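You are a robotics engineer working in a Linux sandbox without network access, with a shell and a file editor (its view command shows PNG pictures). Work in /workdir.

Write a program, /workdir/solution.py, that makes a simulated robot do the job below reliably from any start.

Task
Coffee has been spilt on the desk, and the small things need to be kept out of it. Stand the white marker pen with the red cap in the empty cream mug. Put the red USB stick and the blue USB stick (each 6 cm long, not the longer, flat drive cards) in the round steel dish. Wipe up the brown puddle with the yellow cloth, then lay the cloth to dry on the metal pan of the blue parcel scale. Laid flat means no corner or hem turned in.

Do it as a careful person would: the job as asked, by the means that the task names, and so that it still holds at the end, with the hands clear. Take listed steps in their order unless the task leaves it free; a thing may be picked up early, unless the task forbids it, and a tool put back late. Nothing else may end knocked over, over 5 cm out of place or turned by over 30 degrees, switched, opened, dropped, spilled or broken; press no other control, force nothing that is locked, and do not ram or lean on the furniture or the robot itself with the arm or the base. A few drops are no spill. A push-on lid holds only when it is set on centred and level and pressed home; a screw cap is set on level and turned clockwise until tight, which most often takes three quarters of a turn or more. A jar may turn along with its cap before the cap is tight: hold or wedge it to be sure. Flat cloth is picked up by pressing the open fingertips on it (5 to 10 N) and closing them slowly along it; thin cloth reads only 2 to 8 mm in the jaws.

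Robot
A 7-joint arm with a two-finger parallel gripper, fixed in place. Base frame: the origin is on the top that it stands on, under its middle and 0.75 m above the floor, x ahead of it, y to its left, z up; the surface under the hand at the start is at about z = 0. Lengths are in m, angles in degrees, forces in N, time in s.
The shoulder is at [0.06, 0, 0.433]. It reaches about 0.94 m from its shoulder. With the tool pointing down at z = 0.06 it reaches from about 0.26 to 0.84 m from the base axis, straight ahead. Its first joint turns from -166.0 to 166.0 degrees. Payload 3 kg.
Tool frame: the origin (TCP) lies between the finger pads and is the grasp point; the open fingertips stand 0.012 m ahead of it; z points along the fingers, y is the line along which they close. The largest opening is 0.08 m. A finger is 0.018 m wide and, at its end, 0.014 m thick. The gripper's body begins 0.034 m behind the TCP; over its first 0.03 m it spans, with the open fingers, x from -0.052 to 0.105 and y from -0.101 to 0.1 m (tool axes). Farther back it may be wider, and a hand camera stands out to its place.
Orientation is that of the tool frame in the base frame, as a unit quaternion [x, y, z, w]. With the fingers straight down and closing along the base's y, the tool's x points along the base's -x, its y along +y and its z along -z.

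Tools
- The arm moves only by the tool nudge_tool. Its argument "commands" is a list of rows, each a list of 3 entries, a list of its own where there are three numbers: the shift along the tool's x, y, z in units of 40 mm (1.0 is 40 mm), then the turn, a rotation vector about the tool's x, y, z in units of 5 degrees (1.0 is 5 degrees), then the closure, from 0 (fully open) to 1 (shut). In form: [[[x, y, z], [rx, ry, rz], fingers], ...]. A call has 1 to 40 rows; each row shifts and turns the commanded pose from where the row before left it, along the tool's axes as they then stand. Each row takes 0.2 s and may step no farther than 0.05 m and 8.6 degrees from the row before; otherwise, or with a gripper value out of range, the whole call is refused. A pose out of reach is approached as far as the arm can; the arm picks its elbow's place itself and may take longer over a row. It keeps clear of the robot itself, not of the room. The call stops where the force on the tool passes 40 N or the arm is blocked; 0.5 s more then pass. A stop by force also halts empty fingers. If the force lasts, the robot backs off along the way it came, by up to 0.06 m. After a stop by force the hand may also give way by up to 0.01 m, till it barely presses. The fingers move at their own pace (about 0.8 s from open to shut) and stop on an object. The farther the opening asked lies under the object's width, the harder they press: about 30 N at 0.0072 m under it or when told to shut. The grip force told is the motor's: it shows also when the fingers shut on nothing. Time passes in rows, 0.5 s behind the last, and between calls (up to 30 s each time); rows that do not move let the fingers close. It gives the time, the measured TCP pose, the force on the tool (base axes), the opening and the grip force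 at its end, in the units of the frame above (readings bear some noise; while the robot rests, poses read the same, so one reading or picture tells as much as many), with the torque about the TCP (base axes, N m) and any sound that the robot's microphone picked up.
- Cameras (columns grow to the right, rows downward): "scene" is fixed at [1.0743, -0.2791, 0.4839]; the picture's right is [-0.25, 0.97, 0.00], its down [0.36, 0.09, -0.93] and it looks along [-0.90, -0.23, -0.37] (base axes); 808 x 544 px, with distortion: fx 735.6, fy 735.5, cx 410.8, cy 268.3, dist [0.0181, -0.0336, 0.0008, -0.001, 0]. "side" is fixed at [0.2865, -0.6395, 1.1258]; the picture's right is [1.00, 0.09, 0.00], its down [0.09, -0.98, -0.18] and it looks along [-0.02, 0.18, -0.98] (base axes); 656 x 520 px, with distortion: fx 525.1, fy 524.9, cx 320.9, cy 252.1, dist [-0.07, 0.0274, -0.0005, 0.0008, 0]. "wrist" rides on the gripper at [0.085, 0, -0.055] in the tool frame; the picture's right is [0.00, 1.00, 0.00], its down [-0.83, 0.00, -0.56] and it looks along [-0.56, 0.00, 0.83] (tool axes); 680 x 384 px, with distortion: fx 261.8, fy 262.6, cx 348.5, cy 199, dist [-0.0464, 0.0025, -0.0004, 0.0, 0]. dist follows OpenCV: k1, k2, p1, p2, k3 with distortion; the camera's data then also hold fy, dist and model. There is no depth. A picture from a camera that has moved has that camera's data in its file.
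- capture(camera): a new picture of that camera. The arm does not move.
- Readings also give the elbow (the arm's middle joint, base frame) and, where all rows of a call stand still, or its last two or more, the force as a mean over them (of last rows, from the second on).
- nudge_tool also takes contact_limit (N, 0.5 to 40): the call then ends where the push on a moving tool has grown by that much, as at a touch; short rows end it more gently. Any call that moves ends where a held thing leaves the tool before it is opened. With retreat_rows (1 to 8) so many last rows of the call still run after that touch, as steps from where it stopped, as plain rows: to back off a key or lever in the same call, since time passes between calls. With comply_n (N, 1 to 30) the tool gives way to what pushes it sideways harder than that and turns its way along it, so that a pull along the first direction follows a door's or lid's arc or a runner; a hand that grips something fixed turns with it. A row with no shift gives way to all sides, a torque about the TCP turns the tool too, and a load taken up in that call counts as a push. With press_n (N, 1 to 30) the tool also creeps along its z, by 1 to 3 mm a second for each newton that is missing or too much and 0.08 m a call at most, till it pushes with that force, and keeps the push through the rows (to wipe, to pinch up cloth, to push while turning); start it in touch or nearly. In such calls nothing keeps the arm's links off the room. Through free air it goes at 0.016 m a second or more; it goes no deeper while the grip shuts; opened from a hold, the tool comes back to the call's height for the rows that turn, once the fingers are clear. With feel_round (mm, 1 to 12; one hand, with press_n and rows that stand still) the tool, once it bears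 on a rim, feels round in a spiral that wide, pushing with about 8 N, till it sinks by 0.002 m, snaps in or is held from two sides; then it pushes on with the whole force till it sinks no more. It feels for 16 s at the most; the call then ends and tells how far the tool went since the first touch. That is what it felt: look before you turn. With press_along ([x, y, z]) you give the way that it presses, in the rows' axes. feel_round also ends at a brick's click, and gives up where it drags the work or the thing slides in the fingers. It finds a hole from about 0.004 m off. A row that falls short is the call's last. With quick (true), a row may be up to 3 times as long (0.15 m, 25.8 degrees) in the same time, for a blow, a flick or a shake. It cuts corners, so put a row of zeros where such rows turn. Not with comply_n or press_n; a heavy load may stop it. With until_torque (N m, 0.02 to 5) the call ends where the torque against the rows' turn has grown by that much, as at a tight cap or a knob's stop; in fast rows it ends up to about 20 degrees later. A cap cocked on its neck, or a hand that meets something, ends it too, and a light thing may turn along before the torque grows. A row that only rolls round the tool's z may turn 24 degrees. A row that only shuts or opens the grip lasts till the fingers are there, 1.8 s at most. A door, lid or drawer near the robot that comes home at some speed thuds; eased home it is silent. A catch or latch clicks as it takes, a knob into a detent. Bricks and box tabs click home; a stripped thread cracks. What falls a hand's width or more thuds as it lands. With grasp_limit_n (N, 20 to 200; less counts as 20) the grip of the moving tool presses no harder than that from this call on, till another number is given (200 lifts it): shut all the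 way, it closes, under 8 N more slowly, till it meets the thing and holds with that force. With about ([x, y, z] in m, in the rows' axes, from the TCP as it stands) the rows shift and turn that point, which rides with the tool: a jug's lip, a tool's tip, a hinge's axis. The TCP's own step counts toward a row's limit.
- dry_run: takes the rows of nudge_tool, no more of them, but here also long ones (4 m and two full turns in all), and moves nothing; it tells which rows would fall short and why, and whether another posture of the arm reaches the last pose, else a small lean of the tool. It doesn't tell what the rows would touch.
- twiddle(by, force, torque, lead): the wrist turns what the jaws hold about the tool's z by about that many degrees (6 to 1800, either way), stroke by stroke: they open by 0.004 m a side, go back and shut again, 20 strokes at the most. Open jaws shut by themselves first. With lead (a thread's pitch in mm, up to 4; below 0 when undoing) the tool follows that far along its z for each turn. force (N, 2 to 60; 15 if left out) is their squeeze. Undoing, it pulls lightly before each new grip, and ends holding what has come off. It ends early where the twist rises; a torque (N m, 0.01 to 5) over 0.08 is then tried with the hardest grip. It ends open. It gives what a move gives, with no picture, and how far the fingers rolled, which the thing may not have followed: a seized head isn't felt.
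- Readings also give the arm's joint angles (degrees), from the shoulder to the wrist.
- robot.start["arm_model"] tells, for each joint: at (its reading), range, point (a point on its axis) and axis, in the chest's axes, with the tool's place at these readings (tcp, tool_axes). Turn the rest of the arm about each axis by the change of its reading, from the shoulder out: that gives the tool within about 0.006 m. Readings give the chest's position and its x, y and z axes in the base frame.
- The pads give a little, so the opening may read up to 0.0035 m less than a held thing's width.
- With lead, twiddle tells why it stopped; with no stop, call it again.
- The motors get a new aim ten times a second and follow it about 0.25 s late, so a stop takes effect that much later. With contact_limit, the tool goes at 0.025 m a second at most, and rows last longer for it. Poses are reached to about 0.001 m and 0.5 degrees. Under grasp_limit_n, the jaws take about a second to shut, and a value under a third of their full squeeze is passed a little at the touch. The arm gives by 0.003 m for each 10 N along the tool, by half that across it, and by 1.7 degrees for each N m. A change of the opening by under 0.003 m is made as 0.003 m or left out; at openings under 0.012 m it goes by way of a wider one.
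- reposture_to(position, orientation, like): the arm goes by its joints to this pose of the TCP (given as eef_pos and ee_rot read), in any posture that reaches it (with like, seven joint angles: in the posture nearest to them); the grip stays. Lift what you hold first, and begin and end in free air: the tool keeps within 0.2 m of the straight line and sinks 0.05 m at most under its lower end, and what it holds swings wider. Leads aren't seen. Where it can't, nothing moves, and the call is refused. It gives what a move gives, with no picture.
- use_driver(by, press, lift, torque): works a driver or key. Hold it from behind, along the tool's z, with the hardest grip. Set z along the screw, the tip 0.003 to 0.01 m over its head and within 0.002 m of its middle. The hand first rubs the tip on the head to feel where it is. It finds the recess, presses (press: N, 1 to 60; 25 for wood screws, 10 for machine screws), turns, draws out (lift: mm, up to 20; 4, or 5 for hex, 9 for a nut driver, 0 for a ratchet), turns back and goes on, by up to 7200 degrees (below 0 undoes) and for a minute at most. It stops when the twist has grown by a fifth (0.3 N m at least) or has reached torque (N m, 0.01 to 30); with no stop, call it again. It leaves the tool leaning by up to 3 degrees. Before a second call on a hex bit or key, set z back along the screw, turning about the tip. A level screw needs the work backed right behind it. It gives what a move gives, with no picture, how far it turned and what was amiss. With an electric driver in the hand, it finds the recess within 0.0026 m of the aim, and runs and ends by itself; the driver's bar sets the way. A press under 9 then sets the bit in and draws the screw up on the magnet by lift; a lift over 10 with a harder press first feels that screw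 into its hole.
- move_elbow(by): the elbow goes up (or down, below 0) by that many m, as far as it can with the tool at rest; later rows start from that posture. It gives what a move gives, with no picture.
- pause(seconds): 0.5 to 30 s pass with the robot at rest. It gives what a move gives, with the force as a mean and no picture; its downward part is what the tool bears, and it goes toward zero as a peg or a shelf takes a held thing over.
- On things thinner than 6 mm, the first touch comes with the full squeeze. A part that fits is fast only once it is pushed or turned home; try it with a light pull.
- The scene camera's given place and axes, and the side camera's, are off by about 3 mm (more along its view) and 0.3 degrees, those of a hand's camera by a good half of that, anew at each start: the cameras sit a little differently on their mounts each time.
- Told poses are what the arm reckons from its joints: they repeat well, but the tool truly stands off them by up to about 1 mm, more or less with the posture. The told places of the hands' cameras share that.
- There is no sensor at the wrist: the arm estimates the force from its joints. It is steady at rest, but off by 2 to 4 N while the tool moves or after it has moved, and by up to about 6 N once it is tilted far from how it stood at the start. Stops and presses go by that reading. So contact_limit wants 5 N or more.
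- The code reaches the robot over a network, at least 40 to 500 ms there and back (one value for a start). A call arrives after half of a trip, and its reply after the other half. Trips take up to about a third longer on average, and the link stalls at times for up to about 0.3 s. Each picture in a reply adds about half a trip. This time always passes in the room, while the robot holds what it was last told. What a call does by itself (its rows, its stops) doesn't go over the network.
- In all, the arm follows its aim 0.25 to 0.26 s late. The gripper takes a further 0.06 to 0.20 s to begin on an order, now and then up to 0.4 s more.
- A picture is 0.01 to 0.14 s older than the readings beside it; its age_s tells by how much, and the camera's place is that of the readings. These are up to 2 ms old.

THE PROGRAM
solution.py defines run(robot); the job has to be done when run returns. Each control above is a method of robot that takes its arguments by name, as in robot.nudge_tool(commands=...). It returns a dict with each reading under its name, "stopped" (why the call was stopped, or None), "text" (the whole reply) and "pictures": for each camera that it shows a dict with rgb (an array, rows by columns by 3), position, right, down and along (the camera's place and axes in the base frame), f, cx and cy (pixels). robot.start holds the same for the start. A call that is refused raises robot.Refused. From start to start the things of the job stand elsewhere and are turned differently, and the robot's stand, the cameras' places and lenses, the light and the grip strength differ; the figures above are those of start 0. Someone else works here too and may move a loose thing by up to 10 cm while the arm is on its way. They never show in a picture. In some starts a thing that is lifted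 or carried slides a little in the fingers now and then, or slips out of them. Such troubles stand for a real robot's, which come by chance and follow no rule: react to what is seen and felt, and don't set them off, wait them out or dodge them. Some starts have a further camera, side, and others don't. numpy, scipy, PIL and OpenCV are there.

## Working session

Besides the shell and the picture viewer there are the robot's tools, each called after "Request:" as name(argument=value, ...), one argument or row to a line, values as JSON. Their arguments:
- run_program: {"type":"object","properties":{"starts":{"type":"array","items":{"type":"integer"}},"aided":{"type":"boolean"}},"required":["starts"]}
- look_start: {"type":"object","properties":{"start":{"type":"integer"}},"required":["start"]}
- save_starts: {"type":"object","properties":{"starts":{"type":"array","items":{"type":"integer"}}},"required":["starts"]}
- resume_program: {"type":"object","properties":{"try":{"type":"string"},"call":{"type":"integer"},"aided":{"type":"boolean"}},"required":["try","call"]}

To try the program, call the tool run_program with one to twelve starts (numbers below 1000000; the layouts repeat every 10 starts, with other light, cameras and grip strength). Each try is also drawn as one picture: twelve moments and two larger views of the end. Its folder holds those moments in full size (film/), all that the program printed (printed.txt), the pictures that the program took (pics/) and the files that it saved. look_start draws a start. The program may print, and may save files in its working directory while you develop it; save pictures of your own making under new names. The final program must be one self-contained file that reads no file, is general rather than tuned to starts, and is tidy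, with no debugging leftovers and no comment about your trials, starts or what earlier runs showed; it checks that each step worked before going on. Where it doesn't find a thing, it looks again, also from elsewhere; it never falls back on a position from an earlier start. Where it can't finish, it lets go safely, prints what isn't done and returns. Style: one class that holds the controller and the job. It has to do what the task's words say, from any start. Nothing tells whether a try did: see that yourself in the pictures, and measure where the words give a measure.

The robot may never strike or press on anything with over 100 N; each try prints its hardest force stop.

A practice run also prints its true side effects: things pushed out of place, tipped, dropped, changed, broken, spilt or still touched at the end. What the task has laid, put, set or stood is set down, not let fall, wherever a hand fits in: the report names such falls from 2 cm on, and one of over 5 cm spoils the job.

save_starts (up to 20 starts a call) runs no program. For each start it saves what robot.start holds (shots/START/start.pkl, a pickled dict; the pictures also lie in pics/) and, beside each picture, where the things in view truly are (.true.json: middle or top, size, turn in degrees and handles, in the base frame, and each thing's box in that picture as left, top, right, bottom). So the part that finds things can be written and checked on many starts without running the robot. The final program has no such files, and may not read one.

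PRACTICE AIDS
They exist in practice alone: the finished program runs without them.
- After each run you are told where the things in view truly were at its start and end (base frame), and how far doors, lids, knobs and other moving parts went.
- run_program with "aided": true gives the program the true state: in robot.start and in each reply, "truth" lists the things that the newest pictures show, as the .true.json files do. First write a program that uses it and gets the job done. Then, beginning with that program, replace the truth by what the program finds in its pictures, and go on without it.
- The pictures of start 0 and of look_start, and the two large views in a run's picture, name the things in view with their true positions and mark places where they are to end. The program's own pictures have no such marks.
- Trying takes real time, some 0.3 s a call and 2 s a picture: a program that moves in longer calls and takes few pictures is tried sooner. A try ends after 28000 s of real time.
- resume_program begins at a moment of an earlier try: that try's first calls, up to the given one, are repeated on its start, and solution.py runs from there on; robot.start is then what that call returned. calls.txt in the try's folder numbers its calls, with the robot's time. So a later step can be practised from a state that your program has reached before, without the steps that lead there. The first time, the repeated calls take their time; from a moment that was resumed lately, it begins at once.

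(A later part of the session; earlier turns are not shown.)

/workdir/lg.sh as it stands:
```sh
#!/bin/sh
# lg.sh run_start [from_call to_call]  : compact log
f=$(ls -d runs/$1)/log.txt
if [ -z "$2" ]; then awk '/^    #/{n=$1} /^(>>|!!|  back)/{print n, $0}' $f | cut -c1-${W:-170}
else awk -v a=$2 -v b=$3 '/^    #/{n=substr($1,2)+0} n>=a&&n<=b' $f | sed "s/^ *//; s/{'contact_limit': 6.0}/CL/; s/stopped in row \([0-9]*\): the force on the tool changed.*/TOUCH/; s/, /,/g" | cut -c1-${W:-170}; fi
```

Request:
run_program(
  starts=[40,41,42,43,44,45,46,47,48,49],
  aided=true,
)

```text
start 40: the program ran to its end; ended at 344 s after 264 calls; force stops 0; side effects: none; picture: runs/017_start40/film.png
truly, at the start (base frame, m): marker pen middle [0.156, -0.171, 0.009], turned -15.0 degrees; mug top [0.262, -0.445, 0.007], turned -135.0 degrees; usb stick middle [0.235, -0.576, 0.005], turned -125.0 degrees; dish top [0.156, -0.367, 0.014], turned -138.0 degrees; usb stick middle [0.115, -0.699, 0.005], turned -168.0 degrees; yellow microfibre cloth middle [0.456, -0.46, 0.003], its own corners [[0.57, -0.452, 0.003], [0.451, -0.35, 0.006], [0.346, -0.467, 0.003], [0.465, -0.569, 0.005]], 100% lying open; parcel scale pan top [0.317, -0.687, 0.032], turned 135.0 degrees; mug middle [0.249, -0.458, 0.048], turned -135.0 degrees; spray head middle [-0.028, -0.693, 0.124], slid to 0.0 (shut 0.0, open 0.005); paper note middle [0.157, -0.769, 0.601], its own corners [[0.21, -0.762, 0.6], [0.15, -0.716, 0.6], [0.104, -0.777, 0.6], [0.164, -0.823, 0.6]], 100% lying open; scale tare key middle [0.346, -0.57, 0.024], slid to -0.0 (shut 0.0, open 0.002); steel parts dish middle [0.156, -0.367, 0.021], turned -138.0 degrees; spare heat sink middle [-0.014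, -0.509, 0.016], turned 135.0 degrees; scale pan middle [0.316, -0.688, 0.03], slid to -0.0 (shut 0.0, open 0.004); screen cleaner middle [-0.028, -0.693, 0.056], turned 135.0 degrees; parcel scale middle [0.332, -0.672, 0.011], turned 135.0 degrees
truly, at the end (base frame, m): marker pen middle [0.25, -0.434, 0.072], turned 141.0 degrees; mug top [0.262, -0.445, 0.007], turned -135.0 degrees; usb stick middle [0.135, -0.374, 0.019], turned -90.0 degrees; dish top [0.156, -0.367, 0.014], turned -138.0 degrees; usb stick middle [0.175, -0.373, 0.019], turned -90.0 degrees; yellow microfibre cloth middle [0.315, -0.689, 0.035], its own corners [[0.317, -0.576, 0.035], [0.204, -0.685, 0.037], [0.313, -0.797, 0.035], [0.425, -0.687, 0.036]], 100% lying open; parcel scale pan top [0.317, -0.687, 0.032], turned 135.0 degrees; scale pan middle [0.316, -0.688, 0.03], slid to -0.0 (shut 0.0, open 0.004); parcel scale middle [0.332, -0.672, 0.011], turned 135.0 degrees; scale tare key middle [0.346, -0.57, 0.024], slid to -0.0 (shut 0.0, open 0.002); mug middle [0.249, -0.458, 0.048], turned -135.0 degrees; bud pot lid middle [0.202, -0.937, 0.081], turned 135.0 degrees; cotton bud middle [0.212, -0.923, 0.04], turned -38.0 degrees; cotton bud middle [0.199, -0.92, 0.04], turned 7.0 degrees; cotton bud middle [0.219, -0.935, 0.04], turned -83.0 degrees; cotton bud middle [0.188, -0.926, 0.04], turned 52.0 degrees
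truly, parts that move: spray head slides from 0 (shut) to 5 (open) mm: 0 at the start, 0 to 0 on the way, 0 at the end; scale tare key slides from 0 (shut) to 2 (open) mm: -0 at the start, -0 to -0 on the way, -0 at the end; scale pan slides from 0 (shut) to 4 (open) mm: -0 at the start, -0 to 0.5 on the way, -0 at the end
The job is done.

start 41: the program ran to its end; ended at 420 s after 309 calls; force stops 0; side effects: none; picture: runs/017_start41/film.png
truly, at the start (base frame, m): marker pen middle [0.274, 0.112, 0.009], turned 3.0 degrees; mug top [0.542, -0.151, 0.007], turned 165.0 degrees; usb stick middle [0.499, -0.253, 0.005], turned 152.0 degrees; dish top [0.37, -0.21, 0.014], turned 180.0 degrees; usb stick middle [0.552, -0.404, 0.005], turned 13.0 degrees; yellow microfibre cloth middle [0.648, -0.004, 0.003], its own corners [[0.723, 0.083, 0.003], [0.566, 0.071, 0.006], [0.575, -0.086, 0.003], [0.732, -0.074, 0.005]], 100% lying open; parcel scale pan top [0.71, -0.262, 0.032], turned 180.0 degrees; mug middle [0.525, -0.147, 0.048], turned 165.0 degrees; scale tare key middle [0.648, -0.158, 0.024], slid to -0.0 (shut 0.0, open 0.002)
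truly, at the end (base frame, m): marker pen middle [0.551, -0.135, 0.073], turned 55.0 degrees; mug top [0.542, -0.151, 0.007], turned 165.0 degrees; usb stick middle [0.352, -0.192, 0.019], turned -150.0 degrees; dish top [0.37, -0.21, 0.014], turned 180.0 degrees; usb stick middle [0.382, -0.229, 0.019], turned 15.0 degrees; yellow microfibre cloth middle [0.708, -0.263, 0.035], its own corners [[0.628, -0.182, 0.035], [0.629, -0.338, 0.035], [0.784, -0.34, 0.035], [0.783, -0.183, 0.036]], 100% lying open; parcel scale pan top [0.71, -0.262, 0.032], turned 180.0 degrees; scale pan middle [0.71, -0.263, 0.03], slid to -0.0 (shut 0.0, open 0.004); parcel scale middle [0.71, -0.24, 0.011], turned 180.0 degrees; scale tare key middle [0.648, -0.158, 0.024], slid to -0.0 (shut 0.0, open 0.002); mug middle [0.525, -0.147, 0.048], turned 165.0 degrees; bud pot lid middle [0.805, -0.52, 0.081], turned 180.0 degrees; cotton bud middle [0.803, -0.503, 0.04], turned 7.0 degrees; cotton bud middle [0.791, -0.51, 0.04], turned 52.0 degrees; cotton bud middle [0.816, -0.507, 0.04], turned -38.0 degrees; cotton bud middle [0.788, -0.522, 0.04], turned 97.0 degrees
truly, parts that move: scale tare key slides from 0 (shut) to 2 (open) mm: -0 at the start, -0 to -0 on the way, -0 at the end; scale pan slides from 0 (shut) to 4 (open) mm: -0 at the start, -0 to 0.6 on the way, -0 at the end; spray head slides from 0 (shut) to 5 (open) mm: 0 at the start, 0 to 0 on the way, 0 at the end
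Trouble: the red stick is not where it was.
The job is done.

start 42: the program ran to its end; ended at 324 s after 264 calls; force stops 0; side effects: none; picture: runs/017_start42/film.png
truly, at the start (base frame, m): marker pen middle [0.25, 0.299, 0.009], turned -33.0 degrees; mug top [0.41, 0.226, 0.007], turned -45.0 degrees; usb stick middle [0.27, 0.157, 0.005], turned -156.0 degrees; dish top [0.375, 0.078, 0.014], turned -135.0 degrees; usb stick middle [0.556, 0.009, 0.005], turned -2.0 degrees; yellow microfibre cloth middle [0.425, 0.42, 0.003], its own corners [[0.417, 0.535, 0.003], [0.314, 0.415, 0.006], [0.431, 0.311, 0.003], [0.534, 0.43, 0.005]], 100% lying open; parcel scale pan top [0.652, 0.282, 0.032], turned -135.0 degrees; mug middle [0.423, 0.214, 0.048], turned -45.0 degrees; scale tare key middle [0.535, 0.311, 0.024], slid to -0.0 (shut 0.0, open 0.002); scale pan middle [0.652, 0.281, 0.03], slid to -0.0 (shut 0.0, open 0.004); parcel scale middle [0.636, 0.297, 0.011], turned -135.0 degrees; steel parts dish middle [0.375, 0.078, 0.021], turned -135.0 degrees
truly, at the end (base frame, m): marker pen middle [0.402, 0.211, 0.073], turned 59.0 degrees; mug top [0.41, 0.226, 0.007], turned -45.0 degrees; usb stick middle [0.356, 0.093, 0.019], turned -150.0 degrees; dish top [0.375, 0.078, 0.014], turned -135.0 degrees; usb stick middle [0.39, 0.055, 0.019], turned 1.0 degrees; yellow microfibre cloth middle [0.651, 0.278, 0.035], its own corners [[0.538, 0.281, 0.035], [0.647, 0.168, 0.037], [0.759, 0.276, 0.035], [0.649, 0.388, 0.036]], 100% lying open; parcel scale pan top [0.652, 0.282, 0.032], turned -135.0 degrees; scale pan middle [0.652, 0.281, 0.03], slid to -0.0 (shut 0.0, open 0.004); parcel scale middle [0.636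, 0.297, 0.011], turned -135.0 degrees; scale tare key middle [0.535, 0.311, 0.024], slid to -0.0 (shut 0.0, open 0.002); mug middle [0.423, 0.214, 0.048], turned -45.0 degrees; bud pot lid middle [0.902, 0.166, 0.081], turned -135.0 degrees; cotton bud middle [0.888, 0.177, 0.04], turned 52.0 degrees; cotton bud middle [0.884, 0.164, 0.04], turned 97.0 degrees; cotton bud middle [0.9, 0.184, 0.04], turned 7.0 degrees; cotton bud middle [0.891, 0.153, 0.04], turned 142.0 degrees
truly, parts that move: scale tare key slides from 0 (shut) to 2 (open) mm: -0 at the start, -0 to -0 on the way, -0 at the end; scale pan slides from 0 (shut) to 4 (open) mm: -0 at the start, -0 to 0.6 on the way, -0 at the end; spray head slides from 0 (shut) to 5 (open) mm: 0 at the start, 0 to 0 on the way, 0 at the end; top pedestal drawer slides from 0 (shut) to 455 (open) mm: 0 at the start, 0 to 0 on the way, 0 at the end
The job is done.

start 43: the program ran to its end; ended at 385 s after 283 calls; force stops 0; side effects: none; picture: runs/017_start43/film.png
truly, at the start (base frame, m): marker pen middle [0.198, 0.267, 0.009], turned -111.0 degrees; mug top [0.389, 0.211, 0.007], turned -146.0 degrees; usb stick middle [0.595, 0.236, 0.005], turned 157.0 degrees; dish top [0.484, 0.091, 0.014], turned 45.0 degrees; usb stick middle [0.657, 0.12, 0.005], turned -89.0 degrees; yellow microfibre cloth middle [0.496, 0.42, 0.003], its own corners [[0.488, 0.535, 0.003], [0.385, 0.415, 0.006], [0.502, 0.311, 0.003], [0.605, 0.43, 0.005]], 100% lying open; parcel scale pan top [0.723, 0.282, 0.032], turned -135.0 degrees; steel parts dish middle [0.484, 0.091, 0.021], turned 45.0 degrees; mug middle [0.374, 0.201, 0.048], turned -146.0 degrees; spare heat sink middle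 [0.544, -0.049, 0.016], turned -135.0 degrees; spray head middle [0.728, -0.063, 0.124], slid to 0.0 (shut 0.0, open 0.005); returned memory module middle [0.346, 0.014, 0.002], turned -121.0 degrees; scale tare key middle [0.605, 0.311, 0.024], slid to -0.0 (shut 0.0, open 0.002); paste pot lid middle [0.446, -0.134, 0.023], turned -135.0 degrees; spare memory module middle [0.315, -0.046, 0.002], turned -154.0 degrees; thermal paste pot middle [0.446, -0.134, 0.012], turned -135.0 degrees
truly, at the end (base frame, m): marker pen middle [0.39, 0.21, 0.075], turned -106.0 degrees; mug top [0.389, 0.211, 0.007], turned -146.0 degrees; usb stick middle [0.509, 0.093, 0.019], turned 75.0 degrees; dish top [0.484, 0.091, 0.014], turned 45.0 degrees; usb stick middle [0.465, 0.094, 0.019], turned -105.0 degrees; yellow microfibre cloth middle [0.724, 0.28, 0.035], its own corners [[0.611, 0.283, 0.035], [0.719, 0.171, 0.037], [0.833, 0.278, 0.035], [0.722, 0.389, 0.036]], 100% lying open; parcel scale pan top [0.723, 0.282, 0.032], turned -135.0 degrees; scale pan middle [0.723, 0.281, 0.03], slid to -0.0 (shut 0.0, open 0.004); parcel scale middle [0.707, 0.297, 0.011], turned -135.0 degrees; scale tare key middle [0.605, 0.311, 0.024], slid to -0.0 (shut 0.0, open 0.002); bud pot lid middle [0.972, 0.166, 0.081], turned -135.0 degrees; cotton bud middle [0.959, 0.177, 0.04], turned 52.0 degrees; cotton bud middle [0.955, 0.164, 0.04], turned 97.0 degrees; cotton bud middle [0.97, 0.184, 0.04], turned 7.0 degrees; cotton bud middle [0.962, 0.153, 0.04], turned 142.0 degrees; cotton bud middle [0.983, 0.18, 0.04], turned -38.0 degrees
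truly, parts that move: spray head slides from 0 (shut) to 5 (open) mm: 0 at the start, 0 to 0 on the way, 0 at the end; scale tare key slides from 0 (shut) to 2 (open) mm: -0 at the start, -0 to -0 on the way, -0 at the end; scale pan slides from 0 (shut) to 4 (open) mm: -0 at the start, -0 to 0.5 on the way, -0 at the end; top pedestal drawer slides from 0 (shut) to 455 (open) mm: 0 at the start, 0 to 0 on the way, 0 at the end
Trouble: the marker is not where it was.
The job is done.

start 44: the program ran to its end; ended at 312 s after 265 calls; force stops 0; side effects: none; picture: runs/017_start44/film.png
truly, at the start (base frame, m): marker pen middle [0.264, 0.051, 0.009], turned 5.0 degrees; mug top [0.48, 0.089, 0.007], turned 157.0 degrees; usb stick middle [0.492, -0.216, 0.005], turned -140.0 degrees; dish top [0.37, -0.21, 0.014], turned 180.0 degrees; usb stick middle [0.725, -0.416, 0.005], turned -104.0 degrees; yellow microfibre cloth middle [0.648, -0.003, 0.003], its own corners [[0.723, 0.083, 0.003], [0.566, 0.071, 0.006], [0.575, -0.085, 0.003], [0.732, -0.074, 0.005]], 100% lying open; parcel scale pan top [0.71, -0.262, 0.032], turned 180.0 degrees; mug middle [0.463, 0.096, 0.048], turned 157.0 degrees
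truly, at the end (base frame, m): marker pen middle [0.463, 0.089, 0.073], turned -180.0 degrees; mug top [0.48, 0.089, 0.007], turned 157.0 degrees; usb stick middle [0.348, -0.204, 0.019], turned -135.0 degrees; dish top [0.37, -0.21, 0.014], turned -180.0 degrees; usb stick middle [0.393, -0.227, 0.019], turned -105.0 degrees; yellow microfibre cloth middle [0.708, -0.263, 0.035], its own corners [[0.631, -0.18, 0.035], [0.626, -0.337, 0.037], [0.782, -0.342, 0.035], [0.785, -0.185, 0.036]], 100% lying open; parcel scale pan top [0.71, -0.262, 0.032], turned 180.0 degrees; scale pan middle [0.71, -0.262, 0.03], slid to -0.0 (shut 0.0, open 0.004); parcel scale middle [0.71, -0.24, 0.011], turned 180.0 degrees; scale tare key middle [0.648, -0.158, 0.024], slid to -0.0 (shut 0.0, open 0.002); bud pot lid middle [0.805, -0.52, 0.081], turned -180.0 degrees; cotton bud middle [0.803, -0.503, 0.04], turned 7.0 degrees; cotton bud middle [0.791, -0.509, 0.04], turned 52.0 degrees; cotton bud middle [0.816, -0.506, 0.04], turned -38.0 degrees; cotton bud middle [0.788, -0.522, 0.04], turned 97.0 degrees; cotton bud middle [0.822, -0.518, 0.04], turned -83.0 degrees
truly, parts that move: scale tare key slides from 0 (shut) to 2 (open) mm: -0 at the start, -0 to -0 on the way, -0 at the end; scale pan slides from 0 (shut) to 4 (open) mm: -0 at the start, -0 to 0.4 on the way, -0 at the end; spray head slides from 0 (shut) to 5 (open) mm: 0 at the start, 0 to 0 on the way, 0 at the end
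The job is done.

start 45: the program ran to its end; ended at 324 s after 291 calls; force stops 0; side effects: none; picture: runs/017_start45/film.png
truly, at the start (base frame, m): marker pen middle [0.266, 0.177, 0.009], turned -171.0 degrees; mug top [0.514, 0.121, 0.007], turned -45.0 degrees; usb stick middle [0.366, 0.156, 0.005], turned -141.0 degrees; dish top [0.41, 0.043, 0.014], turned -135.0 degrees; usb stick middle [0.724, -0.006, 0.005], turned -111.0 degrees; yellow microfibre cloth middle [0.46, 0.385, 0.003], its own corners [[0.452, 0.499, 0.003], [0.35, 0.38, 0.006], [0.467, 0.276, 0.003], [0.569, 0.395, 0.005]], 100% lying open; parcel scale pan top [0.687, 0.246, 0.032], turned -135.0 degrees; scale tare key middle [0.57, 0.276, 0.024], slid to -0.0 (shut 0.0, open 0.002); mug middle [0.527, 0.108, 0.048], turned -45.0 degrees; scale pan middle [0.688, 0.246, 0.03], slid to -0.0 (shut 0.0, open 0.004); parcel scale middle [0.672, 0.262, 0.011], turned -135.0 degrees; steel parts dish middle [0.41, 0.043, 0.021], turned -135.0 degrees; spare heat sink middle [0.509, -0.085, 0.016], turned -135.0 degrees; returned memory module middle [0.311, -0.021, 0.002], turned -121.0 degrees; spray head middle [0.693, -0.099, 0.124], slid to 0.0 (shut 0.0, open 0.005)
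truly, at the end (base frame, m): marker pen middle [0.498, 0.113, 0.073], turned -145.0 degrees; mug top [0.514, 0.121, 0.007], turned -45.0 degrees; usb stick middle [0.389, 0.057, 0.019], turned -149.0 degrees; dish top [0.41, 0.043, 0.014], turned -135.0 degrees; usb stick middle [0.427, 0.024, 0.019], turned 30.0 degrees; yellow microfibre cloth middle [0.687, 0.243, 0.035], its own corners [[0.574, 0.245, 0.035], [0.684, 0.133, 0.037], [0.796, 0.243, 0.035], [0.684, 0.352, 0.036]], 100% lying open; parcel scale pan top [0.687, 0.246, 0.032], turned -135.0 degrees; scale pan middle [0.688, 0.246, 0.03], slid to -0.0 (shut 0.0, open 0.004); parcel scale middle [0.672, 0.262, 0.011], turned -135.0 degrees; scale tare key middle [0.57, 0.276, 0.024], slid to -0.0 (shut 0.0, open 0.002); mug middle [0.527, 0.108, 0.048], turned -45.0 degrees; bud pot lid middle [0.937, 0.131, 0.081], turned -135.0 degrees; cotton bud middle [0.923, 0.142, 0.04], turned 52.0 degrees; cotton bud middle [0.92, 0.129, 0.04], turned 97.0 degrees; cotton bud middle [0.935, 0.148, 0.04], turned 7.0 degrees; cotton bud middle [0.926, 0.117, 0.04], turned 142.0 degrees
truly, parts that move: scale tare key slides from 0 (shut) to 2 (open) mm: -0 at the start, -0 to -0 on the way, -0 at the end; scale pan slides from 0 (shut) to 4 (open) mm: -0 at the start, -0 to 0.5 on the way, -0 at the end; spray head slides from 0 (shut) to 5 (open) mm: 0 at the start, 0 to 0 on the way, 0 at the end; top pedestal drawer slides from 0 (shut) to 455 (open) mm: 0 at the start, 0 to 0 on the way, 0 at the end
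Trouble: the marker is not where it was.
The job is done.

start 46: the program ran to its end; ended at 406 s after 303 calls; force stops 0; side effects: none; picture: runs/017_start46/film.png
truly, at the start (base frame, m): marker pen middle [0.209, 0.242, 0.009], turned 84.0 degrees; mug top [0.41, 0.226, 0.007], turned -45.0 degrees; usb stick middle [0.51, 0.131, 0.005], turned -87.0 degrees; dish top [0.375, 0.078, 0.014], turned -135.0 degrees; usb stick middle [0.716, 0.067, 0.005], turned 4.0 degrees; yellow microfibre cloth middle [0.425, 0.42, 0.003], its own corners [[0.417, 0.535, 0.003], [0.314, 0.415, 0.006], [0.431, 0.311, 0.003], [0.534, 0.43, 0.005]], 100% lying open; parcel scale pan top [0.652, 0.282, 0.032], turned -135.0 degrees; mug middle [0.423, 0.214, 0.048], turned -45.0 degrees; scale tare key middle [0.535, 0.311, 0.024], slid to -0.0 (shut 0.0, open 0.002); scale pan middle [0.652, 0.281, 0.03], slid to -0.0 (shut 0.0, open 0.004); parcel scale middle [0.636, 0.297, 0.011], turned -135.0 degrees; steel parts dish middle [0.375, 0.078, 0.021], turned -135.0 degrees; spray head middle [0.658, -0.064, 0.124], slid to 0.0 (shut 0.0, open 0.005); spare heat sink middle [0.474, -0.049, 0.016], turned -135.0 degrees; paper note middle [0.734, 0.122, 0.601], its own corners [[0.727, 0.175, 0.6], [0.681, 0.115, 0.6], [0.741, 0.069, 0.6], [0.787, 0.129, 0.6]], 100% lying open; screen cleaner middle [0.658, -0.064, 0.056], turned -135.0 degrees
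truly, at the end (base frame, m): marker pen middle [0.399, 0.212, 0.073], turned -122.0 degrees; mug top [0.41, 0.226, 0.007], turned -45.0 degrees; usb stick middle [0.366, 0.098, 0.019], turned 30.0 degrees; dish top [0.375, 0.078, 0.014], turned -135.0 degrees; usb stick middle [0.395, 0.058, 0.019], turned 1.0 degrees; yellow microfibre cloth middle [0.65, 0.279, 0.035], its own corners [[0.537, 0.282, 0.035], [0.647, 0.169, 0.037], [0.758, 0.279, 0.035], [0.647, 0.389, 0.036]], 100% lying open; parcel scale pan top [0.652, 0.282, 0.032], turned -135.0 degrees; scale pan middle [0.652, 0.281, 0.03], slid to -0.0 (shut 0.0, open 0.004); parcel scale middle [0.636, 0.297, 0.011], turned -135.0 degrees; scale tare key middle [0.535, 0.311, 0.024], slid to -0.0 (shut 0.0, open 0.002); mug middle [0.423, 0.214, 0.048], turned -45.0 degrees; bud pot lid middle [0.902, 0.166, 0.081], turned -135.0 degrees; cotton bud middle [0.888, 0.177, 0.04], turned 52.0 degrees; cotton bud middle [0.884, 0.164, 0.04], turned 97.0 degrees; cotton bud middle [0.9, 0.184, 0.04], turned 7.0 degrees; cotton bud middle [0.891, 0.153, 0.04], turned 142.0 degrees
truly, parts that move: scale tare key slides from 0 (shut) to 2 (open) mm: -0 at the start, -0 to -0 on the way, -0 at the end; scale pan slides from 0 (shut) to 4 (open) mm: -0 at the start, -0 to 0.5 on the way, -0 at the end; spray head slides from 0 (shut) to 5 (open) mm: 0 at the start, 0 to 0 on the way, 0 at the end; top pedestal drawer slides from 0 (shut) to 455 (open) mm: 0 at the start, 0 to 0 on the way, 0 at the end
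The job is done.

start 47: the program ran to its end; ended at 380 s after 317 calls; force stops 0; side effects: none; picture: runs/017_start47/film.png
truly, at the start (base frame, m): marker pen middle [0.309, 0.302, 0.009], turned 129.0 degrees; mug top [0.467, 0.171, 0.007], turned -40.0 degrees; usb stick middle [0.56, 0.075, 0.005], turned 28.0 degrees; dish top [0.332, 0.106, 0.014], turned 134.0 degrees; usb stick middle [0.792, -0.032, 0.005], turned -98.0 degrees; yellow microfibre cloth middle [0.46, 0.385, 0.003], its own corners [[0.452, 0.499, 0.003], [0.35, 0.38, 0.006], [0.467, 0.276, 0.003], [0.569, 0.395, 0.005]], 100% lying open; parcel scale pan top [0.687, 0.246, 0.032], turned -135.0 degrees; mug middle [0.481, 0.159, 0.048], turned -40.0 degrees; scale tare key middle [0.57, 0.276, 0.024], slid to -0.0 (shut 0.0, open 0.002); steel parts dish middle [0.332, 0.106, 0.021], turned 134.0 degrees; scale pan middle [0.688, 0.246, 0.03], slid to -0.0 (shut 0.0, open 0.004); parcel scale middle [0.672, 0.262, 0.011], turned -135.0 degrees
truly, at the end (base frame, m): marker pen middle [0.452, 0.159, 0.074], turned -137.0 degrees; mug top [0.467, 0.171, 0.007], turned -40.0 degrees; usb stick middle [0.33, 0.127, 0.019], turned 13.0 degrees; dish top [0.332, 0.106, 0.014], turned 134.0 degrees; usb stick middle [0.327, 0.083, 0.019], turned -180.0 degrees; yellow microfibre cloth middle [0.685, 0.243, 0.035], its own corners [[0.572, 0.246, 0.035], [0.68, 0.133, 0.036], [0.794, 0.241, 0.035], [0.684, 0.352, 0.036]], 100% lying open; parcel scale pan top [0.687, 0.246, 0.032], turned -135.0 degrees; scale pan middle [0.688, 0.246, 0.03], slid to -0.0 (shut 0.0, open 0.004); parcel scale middle [0.672, 0.262, 0.011], turned -135.0 degrees; scale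 tare key middle [0.57, 0.276, 0.024], slid to -0.0 (shut 0.0, open 0.002); mug middle [0.481, 0.159, 0.048], turned -40.0 degrees; bud pot lid middle [0.937, 0.131, 0.081], turned -135.0 degrees; cotton bud middle [0.923, 0.142, 0.04], turned 52.0 degrees; cotton bud middle [0.92, 0.129, 0.04], turned 97.0 degrees; cotton bud middle [0.935, 0.148, 0.04], turned 7.0 degrees; cotton bud middle [0.926, 0.117, 0.04], turned 142.0 degrees
truly, parts that move: scale tare key slides from 0 (shut) to 2 (open) mm: -0 at the start, -0 to -0 on the way, -0 at the end; scale pan slides from 0 (shut) to 4 (open) mm: -0 at the start, -0 to 0.6 on the way, -0 at the end; spray head slides from 0 (shut) to 5 (open) mm: 0 at the start, 0 to 0 on the way, 0 at the end
The job is done.

start 48: the program ran to its end; ended at 357 s after 319 calls; force stops 0; side effects: none; picture: runs/017_start48/film.png
truly, at the start (base frame, m): marker pen middle [0.259, -0.093, 0.009], turned -93.0 degrees; mug top [0.45, -0.18, 0.007], turned -90.0 degrees; usb stick middle [0.513, -0.3, 0.005], turned 27.0 degrees; dish top [0.32, -0.26, 0.014], turned 180.0 degrees; usb stick middle [0.559, -0.541, 0.005], turned 48.0 degrees; yellow microfibre cloth middle [0.598, -0.053, 0.003], its own corners [[0.673, 0.033, 0.003], [0.516, 0.021, 0.006], [0.525, -0.135, 0.003], [0.682, -0.124, 0.005]], 100% lying open; parcel scale pan top [0.66, -0.312, 0.032], turned 180.0 degrees; mug middle [0.45, -0.198, 0.048], turned -90.0 degrees; scale tare key middle [0.598, -0.208, 0.024], slid to -0.0 (shut 0.0, open 0.002); steel parts dish middle [0.32, -0.26, 0.021], turned 180.0 degrees; scale pan middle [0.66, -0.312, 0.03], slid to -0.0 (shut 0.0, open 0.004); parcel scale middle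 [0.66, -0.29, 0.011], turned 180.0 degrees; returned memory module middle [0.205, -0.235, 0.002], turned -166.0 degrees; spare heat sink middle [0.3, -0.42, 0.016], turned -180.0 degrees; spray head middle [0.42, -0.56, 0.124], slid to 0.0 (shut 0.0, open 0.005)
truly, at the end (base frame, m): marker pen middle [0.483, -0.199, 0.062], turned -46.0 degrees; mug top [0.427, -0.166, 0.007], turned -88.0 degrees; usb stick middle [0.31, -0.239, 0.019], turned 30.0 degrees; dish top [0.32, -0.26, 0.014], turned -180.0 degrees; usb stick middle [0.305, -0.287, 0.023], turned -180.0 degrees; yellow microfibre cloth middle [0.658, -0.312, 0.035], its own corners [[0.582, -0.228, 0.035], [0.575, -0.384, 0.037], [0.73, -0.392, 0.035], [0.736, -0.235, 0.036]], 100% lying open; parcel scale pan top [0.66, -0.312, 0.032], turned 180.0 degrees; scale pan middle [0.66, -0.312, 0.03], slid to -0.0 (shut 0.0, open 0.004); parcel scale middle [0.66, -0.29, 0.011], turned 180.0 degrees; scale tare key middle [0.598, -0.208, 0.024], slid to -0.0 (shut 0.0, open 0.002); bud pot lid middle [0.755, -0.57, 0.081], turned -180.0 degrees; cotton bud middle [0.753, -0.553, 0.04], turned 7.0 degrees; cotton bud middle [0.741, -0.559, 0.04], turned 52.0 degrees; cotton bud middle [0.766, -0.556, 0.04], turned -38.0 degrees; cotton bud middle [0.738, -0.572, 0.04], turned 97.0 degrees; cotton bud middle [0.772, -0.568, 0.04], turned -83.0 degrees
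truly, parts that move: scale tare key slides from 0 (shut) to 2 (open) mm: -0 at the start, -0 to -0 on the way, -0 at the end; scale pan slides from 0 (shut) to 4 (open) mm: -0 at the start, -0 to 0.4 on the way, -0 at the end; spray head slides from 0 (shut) to 5 (open) mm: 0 at the start, 0 to 0 on the way, 0 at the end
Trouble: the blue stick is not where it was.
Trouble: the blue stick slipped out of the fingers.
The job is done.

start 49: the program ran to its end; ended at 363 s after 276 calls; force stops 0; side effects: none; picture: runs/017_start49/film.png
truly, at the start (base frame, m): marker pen middle [0.344, -0.023, 0.009], turned 107.0 degrees; mug top [0.514, -0.239, 0.007], turned -171.0 degrees; usb stick middle [0.443, -0.386, 0.005], turned 46.0 degrees; dish top [0.32, -0.26, 0.014], turned 180.0 degrees; usb stick middle [0.545, -0.577, 0.005], turned -69.0 degrees; yellow microfibre cloth middle [0.598, -0.054, 0.003], its own corners [[0.673, 0.033, 0.003], [0.516, 0.021, 0.006], [0.525, -0.136, 0.003], [0.682, -0.124, 0.005]], 100% lying open; parcel scale pan top [0.66, -0.312, 0.032], turned 180.0 degrees; mug middle [0.496, -0.242, 0.048], turned -171.0 degrees; steel parts dish middle [0.32, -0.26, 0.021], turned 180.0 degrees; scale tare key middle [0.598, -0.208, 0.024], slid to -0.0 (shut 0.0, open 0.002); paper note middle [0.605, -0.483, 0.601], its own corners [[0.637, -0.44, 0.6], [0.562, -0.451, 0.6], [0.572, -0.526, 0.6], [0.648, -0.516, 0.6]], 100% lying open; scale pan middle [0.66, -0.313, 0.03], slid to -0.0 (shut 0.0, open 0.004); spray head middle [0.42, -0.56, 0.124], slid to 0.0 (shut 0.0, open 0.005); spare heat sink middle [0.3, -0.42, 0.016], turned 180.0 degrees; parcel scale middle [0.66, -0.29, 0.011], turned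 180.0 degrees; blue microfibre cloth middle [0.267, -0.532, 0.603], its own corners [[0.324, -0.479, 0.603], [0.219, -0.479, 0.606], [0.211, -0.583, 0.603], [0.316, -0.583, 0.604]], 100% lying open
truly, at the end (base frame, m): marker pen middle [0.497, -0.239, 0.073], turned 177.0 degrees; mug top [0.514, -0.239, 0.007], turned -171.0 degrees; usb stick middle [0.343, -0.261, 0.019], turned 79.0 degrees; usb stick middle [0.295, -0.26, 0.019], turned -135.0 degrees; yellow microfibre cloth middle [0.66, -0.311, 0.035], its own corners [[0.584, -0.227, 0.035], [0.576, -0.383, 0.037], [0.731, -0.392, 0.035], [0.738, -0.235, 0.036]], 100% lying open; parcel scale pan top [0.66, -0.312, 0.032], turned 180.0 degrees; scale pan middle [0.66, -0.313, 0.03], slid to -0.0 (shut 0.0, open 0.004); parcel scale middle [0.66, -0.29, 0.011], turned 180.0 degrees; scale tare key middle [0.598, -0.208, 0.024], slid to -0.0 (shut 0.0, open 0.002); mug middle [0.496, -0.242, 0.048], turned -171.0 degrees; bud pot lid middle [0.755, -0.57, 0.081], turned 180.0 degrees; cotton bud middle [0.753, -0.553, 0.04], turned 7.0 degrees; cotton bud middle [0.741, -0.56, 0.04], turned 52.0 degrees; cotton bud middle [0.766, -0.557, 0.04], turned -38.0 degrees; cotton bud middle [0.738, -0.572, 0.04], turned 97.0 degrees; cotton bud middle [0.772, -0.568, 0.04], turned -83.0 degrees
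truly, parts that move: scale tare key slides from 0 (shut) to 2 (open) mm: -0 at the start, -0 to -0 on the way, -0 at the end; scale pan slides from 0 (shut) to 4 (open) mm: -0 at the start, -0 to 0.6 on the way, -0 at the end; spray head slides from 0 (shut) to 5 (open) mm: 0 at the start, 0 to 0 on the way, 0 at the end
The job is done.
```

```bash
cd /workdir
./lg.sh 017_start48 | head -60
```

```text
 >> survey
#40   back -1 edges [{normal=[1000,-9,0] offset=0.8106 length=0.594},{normal=[9,1000,0] offset=0.1051 length=0.5445},{normal=[-9,-1000,0] offset=0.6299 length=0.3525}] wa
#40 >> stand_marker
#40 >> locate mug
#47 >> locate marker
#54 >> pick marker {grasp=<[263,-48,16] y86 t31> gap=0.042 pitch=32 cost=7.855 grip={tip=[94,0,68] axis=[848,0,530]}}
#61 >> bring_marker {tip=[94,0,68] axis=[848,0,530]}
#81 >> stow_stick red stick
#81 >> locate red stick
#88 >> pick red stick {grasp=<[509,-306,15] y9 t12> gap=0.042 pitch=12 cost=6.186}
#110 >> stow_stick blue stick
#110 >> locate blue stick
#117 >> pick blue stick {grasp=<[554,-549,15] y-132 t-12> gap=0.036 pitch=-12 cost=1.653}
#121 !! still_there RuntimeError('the blue stick is not where it was')
#121 !! pick RuntimeError('the blue stick is not where it was')
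#121 !! stow_stick RuntimeError('the blue stick is not where it was')
#121 >> let_go
#122 >> stow_stick blue stick
#122 >> locate blue stick
#129 >> pick blue stick {grasp=<[589,-590,15] y-102 t-12> gap=0.05 pitch=-12 cost=12.42}
#138 !! stow_stick RuntimeError('the blue stick slipped out of the fingers')
#138 >> let_go
#140 >> stow_stick blue stick
#147 >> locate blue stick
#154 >> pick blue stick {grasp=<[435,-419,14] y-111 t0> gap=0.036 pitch=0 cost=5.682}
#176 >> wipe_puddle
#183 >> locate pan
#190 >> locate cloth
#197 >> slide_cloth {centre=[600,-57,4] yaw=4 length=0.1626 area=0.02566 whole=True misfit=0.006686 spread=0.9645} [600,-57,4] [600,-91,0] -4.5
#202 >> locate cloth
#210 >> slide_cloth {centre=[600,-89,4] yaw=88 length=0.1628 area=0.02571 whole=True misfit=0.006898 spread=0.9562} [600,-89,4] [727,-92,0]
#215 >> locate cloth
#223 >> slide_cloth {centre=[725,-93,4] yaw=89 length=0.162 area=0.02546 whole=True misfit=0.006414 spread=0.948} [725,-93,4] [613,-92,4]
#236 >> lay_cloth
#236 >> locate cloth
#243 >> locate pan
#250 >> spread_cloth {centre=[615,-92,4] yaw=88 length=0.1631 area=0.02564 whole=True misfit=0.007573 spread=0.9562} [660,-51,0] 0.012
#250 >> slide_cloth {centre=[615,-92,4] yaw=88 length=0.1631 area=0.02564 whole=True misfit=0.007573 spread=0.9562} [614,-92,4] [660,-51,0] 2
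#255 >> locate cloth
#263 >> slide_cloth {centre=[661,-51,4] yaw=0 length=0.1631 area=0.02572 whole=True misfit=0.007111 spread=0.9557} [661,-51,4] [660,-51,0] 90.5
#268 >> locate cloth
#276 >> spread_cloth {centre=[661,-55,4] yaw=86 length=0.1612 area=0.02508 whole=True misfit=0.006903 spread=0.9489} [660,-51,0] 0.012
#276 >> slide_cloth {centre=[661,-55,4] yaw=86 length=0.1612 area=0.02508 whole=True misfit=0.006903 spread=0.9489} [662,-55,4] [660,-51,0] 4
#281 >> locate cloth
#289 >> drag_cloth 270 [660,-377,32] [0.085,0.085,0.058]
#298 >> locate cloth
#306 >> spread_cloth {centre=[653,-357,36] yaw=5 length=0.1521 area=0.0179 whole=True misfit=0.04442 spread=0.6747} [660,-317,32] 0.007
#306 >> slide_cloth {centre=[653,-357,36] yaw=5 length=0.1521 area=0.0179 whole=True misfit=0.04442 spread=0.6747} [653,-374,36] [660,-317,32] -5
#311 >> locate cloth
```

View /workdir/runs/017_start48/film.png

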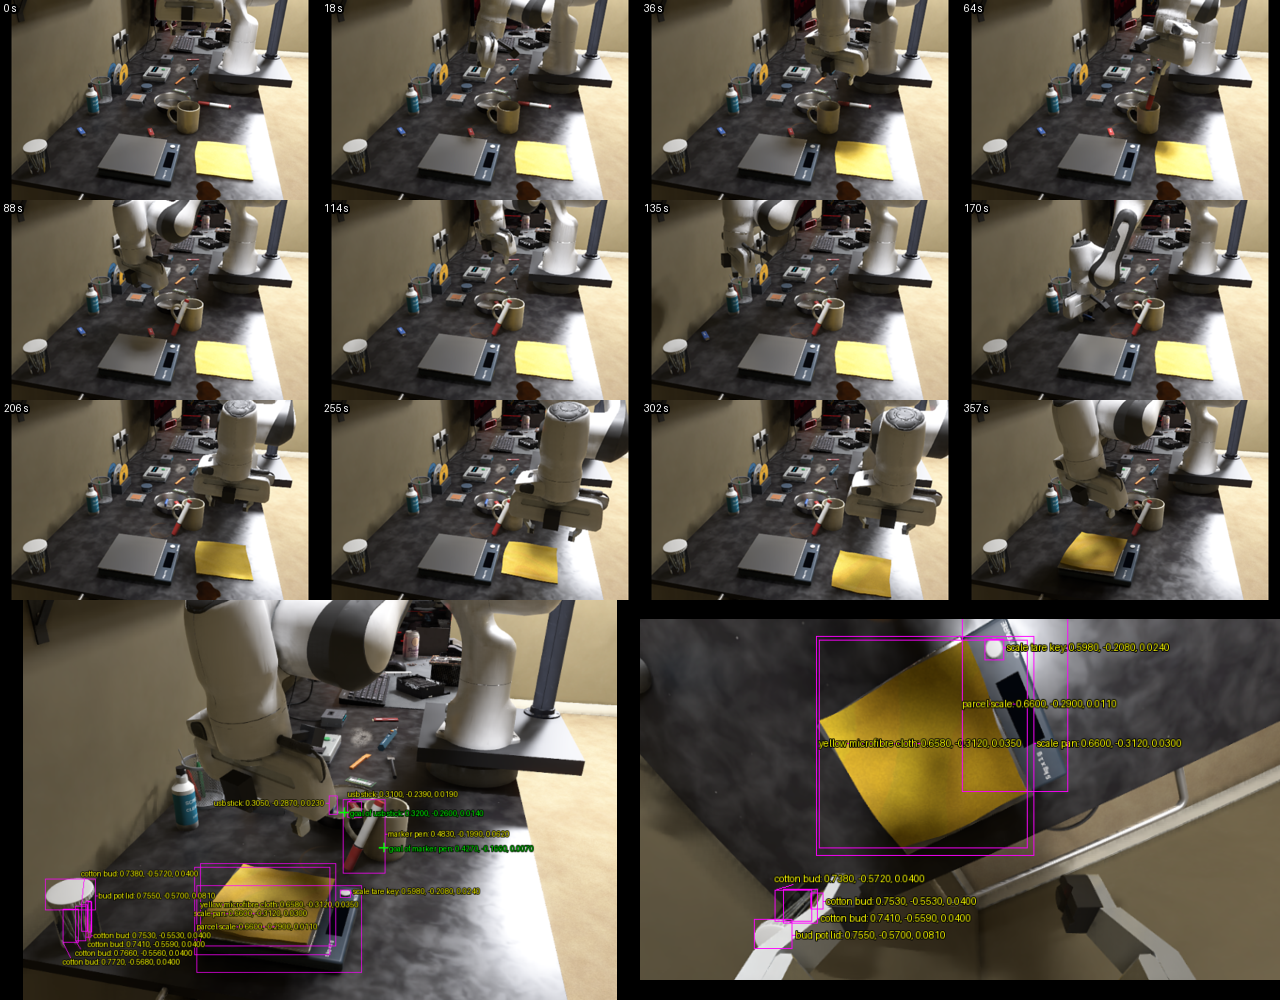

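```bash
cd /workdir && W=230 ./lg.sh 017_start48 54 81
```

```text
#54 cap23 wrist
= measure marker {centre=[260,-96,9] yaw=-93.65 lift=0 misfit=0.005124} cpu0.2
= choose {grasp=<[263,-48,16] y86 t31> gap=0.042 pitch=32 cost=7.855 grip={tip=[94,0,68] axis=[848,0,530]}} cpu0.0
>> pick marker {grasp=<[263,-48,16] y86 t31> gap=0.042 pitch=32 cost=7.855 grip={tip=[94,0,68] axis=[848,0,530]}}
#56 t 45.4 21  <[264,-33,87] y86 t32> F [0.8,-0.9,1.6] gap 0.0419 0.2 q [45,28,-38,166,-91,15,15]  
#57 t 47.6 8 CL <[263,-47,62] y86 t31> F [-0.3,-0.3,0.9] gap 0.0419 0.1 q [40,36,-34,160,-104,12,28]  
= lower 0 cpu0.0
#58 cap24 wrist
= still_there marker [0,3,0] cpu0.0
#59 t 50.7 12 CL <[264,-44,17] y86 t31> F [0.3,-0.5,2.0] gap 0.0419 0.2 q [34,46,-26,152,-111,13,40]  
= lower 0 cpu0.0
#60 t 52.3 1  <[264,-44,17] y86 t31> F [0.3,-0.4,2.1] gap 0.0158 37.8 q [34,46,-26,152,-111,13,40]  
#61 t 53.9 5  <[265,-31,87] y86 t32> F [-0.4,-0.6,0.5] gap 0.0158 37.6 q [46,28,-39,166,-90,14,15]  
>> bring_marker {tip=[94,0,68] axis=[848,0,530]}
= choose {cost=3.813 stand=<[448,-182,123] y-180 t-50>} cpu0.3
#63 t 56.1 23  <[265,-32,139] y86 t32> F [0.4,-1.2,0.9] gap 0.0158 38.3 q [13,4,-12,174,-82,31,-4]  
#64 t 60.5 19  <[546,-126,236] y-179 t-50> F [0.7,1.9,3.6] gap 0.0158 37.9 q [-10,38,-2,94,-8,97,-189]  
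#65 cap25 wrist
TRUE marker pen [[0.496,-0.125,0.196],179.0,121]
= measure mug {centre=[445,-178,95] score=0.7168} cpu0.0
= recheck mug [[-5,4,0],pic] cpu0.1
= in_hand {tip=[-58,0,123] axis=[-375,0,927] misfit=18.35}
= choose {cost=1.754 stand=<[461,-191,140] y-220 t13>} cpu0.2
#67 t 64.2 13  <[500,-153,253] y-219 t14> F [0.1,0.3,0.7] gap 0.0158 37.8 q [-10,2,-10,152,-19,13,-143]  
#68 cap26 wrist
TRUE marker pen [[0.51,-0.161,0.19],-37.0,78]
= measure mug {centre=[451,-178,95] score=0.6097} cpu0.0
= recheck mug [[6,-1,0],pic] cpu0.1
= in_hand {tip=[-59,0,127] axis=[-375,0,927] misfit=11.17}
#69 t 65.4 2  <[468,-194,252] y-220 t13> F [0.2,0.1,0.0] gap 0.0158 38.4 q [-14,0,-13,155,-16,12,-152]  
#70 t 72.3 32 CL <[465,-193,126] y-220 t14> F [1.7,0.0,1.4] gap 0.0158 37.7 q [-11,26,-16,151,-20,-10,-145]  
= lower 0 cpu0.0
#71 cap27 wrist
TRUE marker pen [[0.483,-0.207,0.068],-39.0,69]
TRUE mug [[0.431,-0.188,0.048],-92.0,0]
= mug_in_view True
#72 t 73.2 1  <[464,-192,128] y-220 t14> F [-0.5,0.1,1.6] gap 0.0158 38.4 q [-11,26,-16,151,-20,-10,-145]  
#73 t 74.8 3  <[465,-192,128] y-220 t14> F [-0.3,0.1,0.5] gap 0.0378 0.1 q [-11,25,-16,151,-20,-10,-145]  
#74 t 77.1 8  <[452,-182,217] y-219 t13> F [0.0,-0.3,0.7] gap 0.0378 0.0 q [-7,5,-21,158,-20,4,-148]  
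= choose {cost=0.69} cpu0.0
#76 t 82.5 24  <[440,-174,225] y-24 t12> F [-1.0,0.7,1.7] gap 0.0796 0.0 q [1,7,-25,144,4,42,-3]  
#77 cap28 wrist
TRUE marker pen [[0.484,-0.205,0.063],-39.0,69]
TRUE mug [[0.43,-0.188,0.048],-92.0,0]
#78 t 83.6 2  <[478,-190,223] y-24 t11> F [0.0,0.2,1.4] gap 0.0796 0.1 q [0,12,-24,137,8,44,-6]  
#79 cap29 wrist
#80 t 84.5 1  <[494,-154,224] y-24 t11> F [-0.6,-0.1,1.0] gap 0.0796 0.1 q [3,12,-22,136,8,44,0]  
#81 cap30 wrist
= measure marker None cpu0.1
= marker_in_mug True cpu0.9
>> stow_stick red stick
>> locate red stick
= guesses red stick [[507,-306,4],[257,-140,4],[307,-617,4]] cpu0.3
= choose {cost=0.2322} cpu0.0
```

```bash
cd /workdir && W=230 ./lg.sh 017_start48 129 176
```

```text
#129 cap45 wrist
= measure blue stick {centre=[588,-592,4] yaw=-136.5 lift=0 misfit=0.007258} cpu0.2
= choose {grasp=<[589,-590,15] y-102 t-12> gap=0.05 pitch=-12 cost=12.42} cpu0.0
>> pick blue stick {grasp=<[589,-590,15] y-102 t-12> gap=0.05 pitch=-12 cost=12.42}
#131 t 138.2 9  <[589,-584,90] y-102 t-12> F [0.0,0.5,0.7] gap 0.0497 0.0 q [-28,76,-32,57,27,48,50]  
#132 t 140.4 8 CL <[590,-589,60] y-101 t-11> F [0.6,-0.1,2.3] gap 0.0497 0.1 q [-31,82,-31,49,27,49,50]  
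= lower 0 cpu0.0
#133 cap46 wrist
= still_there blue stick [-2,0,0] cpu0.0
#134 t 143.5 12 CL <[586,-591,15] y-102 t-11> F [0.8,1.1,1.1] gap 0.0495 0.0 q [-35,91,-30,37,26,50,53]  
= lower 0 cpu0.0
#135 t 144.7 1  <[587,-590,15] y-102 t-12> F [1.5,-0.3,3.0] gap 0.0169 38.1 q [-34,90,-31,39,26,49,54]  
#136 t 147.0 5  <[588,-585,88] y-102 t-11> F [0.2,0.1,1.8] gap 0.0169 38.0 q [-29,76,-31,57,26,48,49]  
= choose {cost=7.03 rest=<[326,-284,34] y15 t0>} cpu0.2
#138 t 150.0 19  <[424,-396,119] y-28 t-1> F [-0.3,0.2,0.1] gap 0.0 27.3 q [-28,34,-16,129,18,17,-29] stopped in row 12: the held thing left the tool; the commanded pose is ['heard: thud']
!! stow_stick RuntimeError('the blue stick slipped out of the fingers')
>> let_go
#139 t 152.3 3  <[424,-395,120] y-28 t-1> F [0.7,1.1,0.5] gap 0.0203 0.0 q [-28,33,-16,129,18,17,-29]  
#140 t 153.5 3  <[425,-395,180] y-28 t-1> F [-0.6,-0.7,1.2] gap 0.0203 0.0 q [-23,25,-22,131,13,23,-26]  
>> stow_stick blue stick
= choose {cost=0.4446} cpu0.0
#142 t 155.1 5  <[304,-247,221] y-45 t12> F [0.2,1.9,2.4] gap 0.0799 0.1 q [-15,-4,-31,158,-4,38,3]  
#143 cap47 wrist
TRUE usb stick2 [[0.438,-0.408,0.009],67.0,90]
#144 t 156.2 2  <[334,-275,221] y-45 t12> F [-0.2,1.4,1.0] gap 0.0799 0.1 q [-14,3,-31,150,3,39,-2]  
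#145 cap48 wrist
#146 t 157.1 1  <[362,-247,220] y-45 t12> F [-0.2,-0.4,1.6] gap 0.0799 0.0 q [-11,3,-28,150,4,40,3]  
#147 cap49 wrist
= stick_in_dish blue stick False cpu0.7
>> locate blue stick
= choose {cost=0.312} cpu0.0
#149 t 159.2 4  <[410,-380,180] y-47 t12> F [-0.2,0.6,0.4] gap 0.0799 0.1 q [-22,27,-26,124,17,45,-12]  
#150 cap50 wrist
#151 t 160.2 2  <[437,-410,180] y-47 t12> F [-0.8,0.8,0.2] gap 0.0799 0.0 q [-23,32,-25,115,18,49,-12]  
#152 cap51 wrist
#153 t 161.3 2  <[466,-382,181] y-47 t11> F [-0.7,0.7,1.6] gap 0.0799 0.0 q [-21,32,-23,115,18,49,-8]  
#154 cap52 wrist
= measure blue stick {centre=[435,-419,4] yaw=68.21 lift=0 misfit=0.005714} cpu0.2
= choose {grasp=<[435,-419,14] y-111 t0> gap=0.036 pitch=0 cost=5.682} cpu0.0
>> pick blue stick {grasp=<[435,-419,14] y-111 t0> gap=0.036 pitch=0 cost=5.682}
#156 t 165.1 10  <[436,-419,88] y-111 t0> F [0.3,0.5,0.5] gap 0.0364 0.0 q [-19,44,-26,118,41,28,36]  
#157 t 167.3 8 CL <[434,-420,58] y-111 t0> F [-0.3,-0.1,1.0] gap 0.0364 0.0 q [-21,48,-23,116,44,25,34]  
= lower 0 cpu0.0
#158 cap53 wrist
= still_there blue stick [-6,-4,0] cpu0.0
#159 t 170.4 12 CL <[429,-422,14] y-111 t0> F [-0.3,0.9,1.3] gap 0.0364 0.0 q [-25,54,-20,112,46,22,32]  
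= lower 0 cpu0.0
#160 t 171.6 1  <[429,-422,14] y-111 t0> F [-0.4,0.9,1.2] gap 0.0083 38.1 q [-25,54,-20,112,46,22,32]  
#161 t 173.1 5  <[435,-419,88] y-111 t0> F [0.2,0.8,0.4] gap 0.0083 38.1 q [-18,44,-26,118,43,28,35]  
= choose {cost=4.596 rest=<[320,-284,28] y0 t0>} cpu0.0
#163 t 177.6 19  <[320,-284,83] y0 t0> F [0.5,0.7,-0.1] gap 0.0083 37.8 q [-43,28,0,152,22,0,-64]  
#164 cap54 wrist
TRUE usb stick2 [[0.305,-0.283,0.079],-180.0,90]
= measure dish {centre=[319,-265,42] score=0.519} cpu0.0
= recheck dish [[-1,-4,0],pic] cpu0.1
#165 t 181.6 16 CL <[319,-287,28] y0 t0> F [-0.7,-0.5,1.3] gap 0.0083 38.0 q [-47,39,4,147,20,-7,-65] TOUCH
= lower 0.007 cpu0.0
#166 t 182.3 1  <[320,-288,28] y0 t0> F [0.0,-0.3,0.9] gap 0.0083 37.9 q [-47,39,4,147,20,-7,-65]  
#167 t 183.5 3  <[320,-288,28] y0 t0> F [0.0,-0.2,1.0] gap 0.0184 0.1 q [-47,39,4,147,20,-7,-65]  
#168 t 184.8 3  <[319,-287,84] y0 t0> F [-0.3,0.3,0.3] gap 0.0184 0.0 q [-44,28,0,152,20,0,-64]  
#169 t 185.7 2  <[319,-286,130] y0 t0> F [-0.3,0.9,0.7] gap 0.0184 0.2 q [-37,18,-6,156,18,7,-61]  
= choose {cost=0.5529} cpu0.0
#171 t 188.0 8  <[305,-251,221] y-45 t12> F [-0.2,1.4,0.9] gap 0.0797 0.0 q [-20,-3,-26,157,-2,38,2]  
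#172 cap55 wrist
TRUE usb stick2 [[0.305,-0.287,0.023],-180.0,90]
#173 t 189.0 1  <[334,-278,221] y-45 t12> F [-0.1,1.9,2.4] gap 0.0797 0.1 q [-20,3,-25,150,2,39,-2]  
#174 cap56 wrist
#175 t 189.8 1  <[361,-250,221] y-45 t11> F [0.7,-0.3,2.1] gap 0.0797 0.1 q [-17,3,-23,150,4,39,3]  
#176 cap57 wrist
= stick_in_dish blue stick True cpu0.9
>> wipe_puddle
= choose {cost=0.3991} cpu0.0
```

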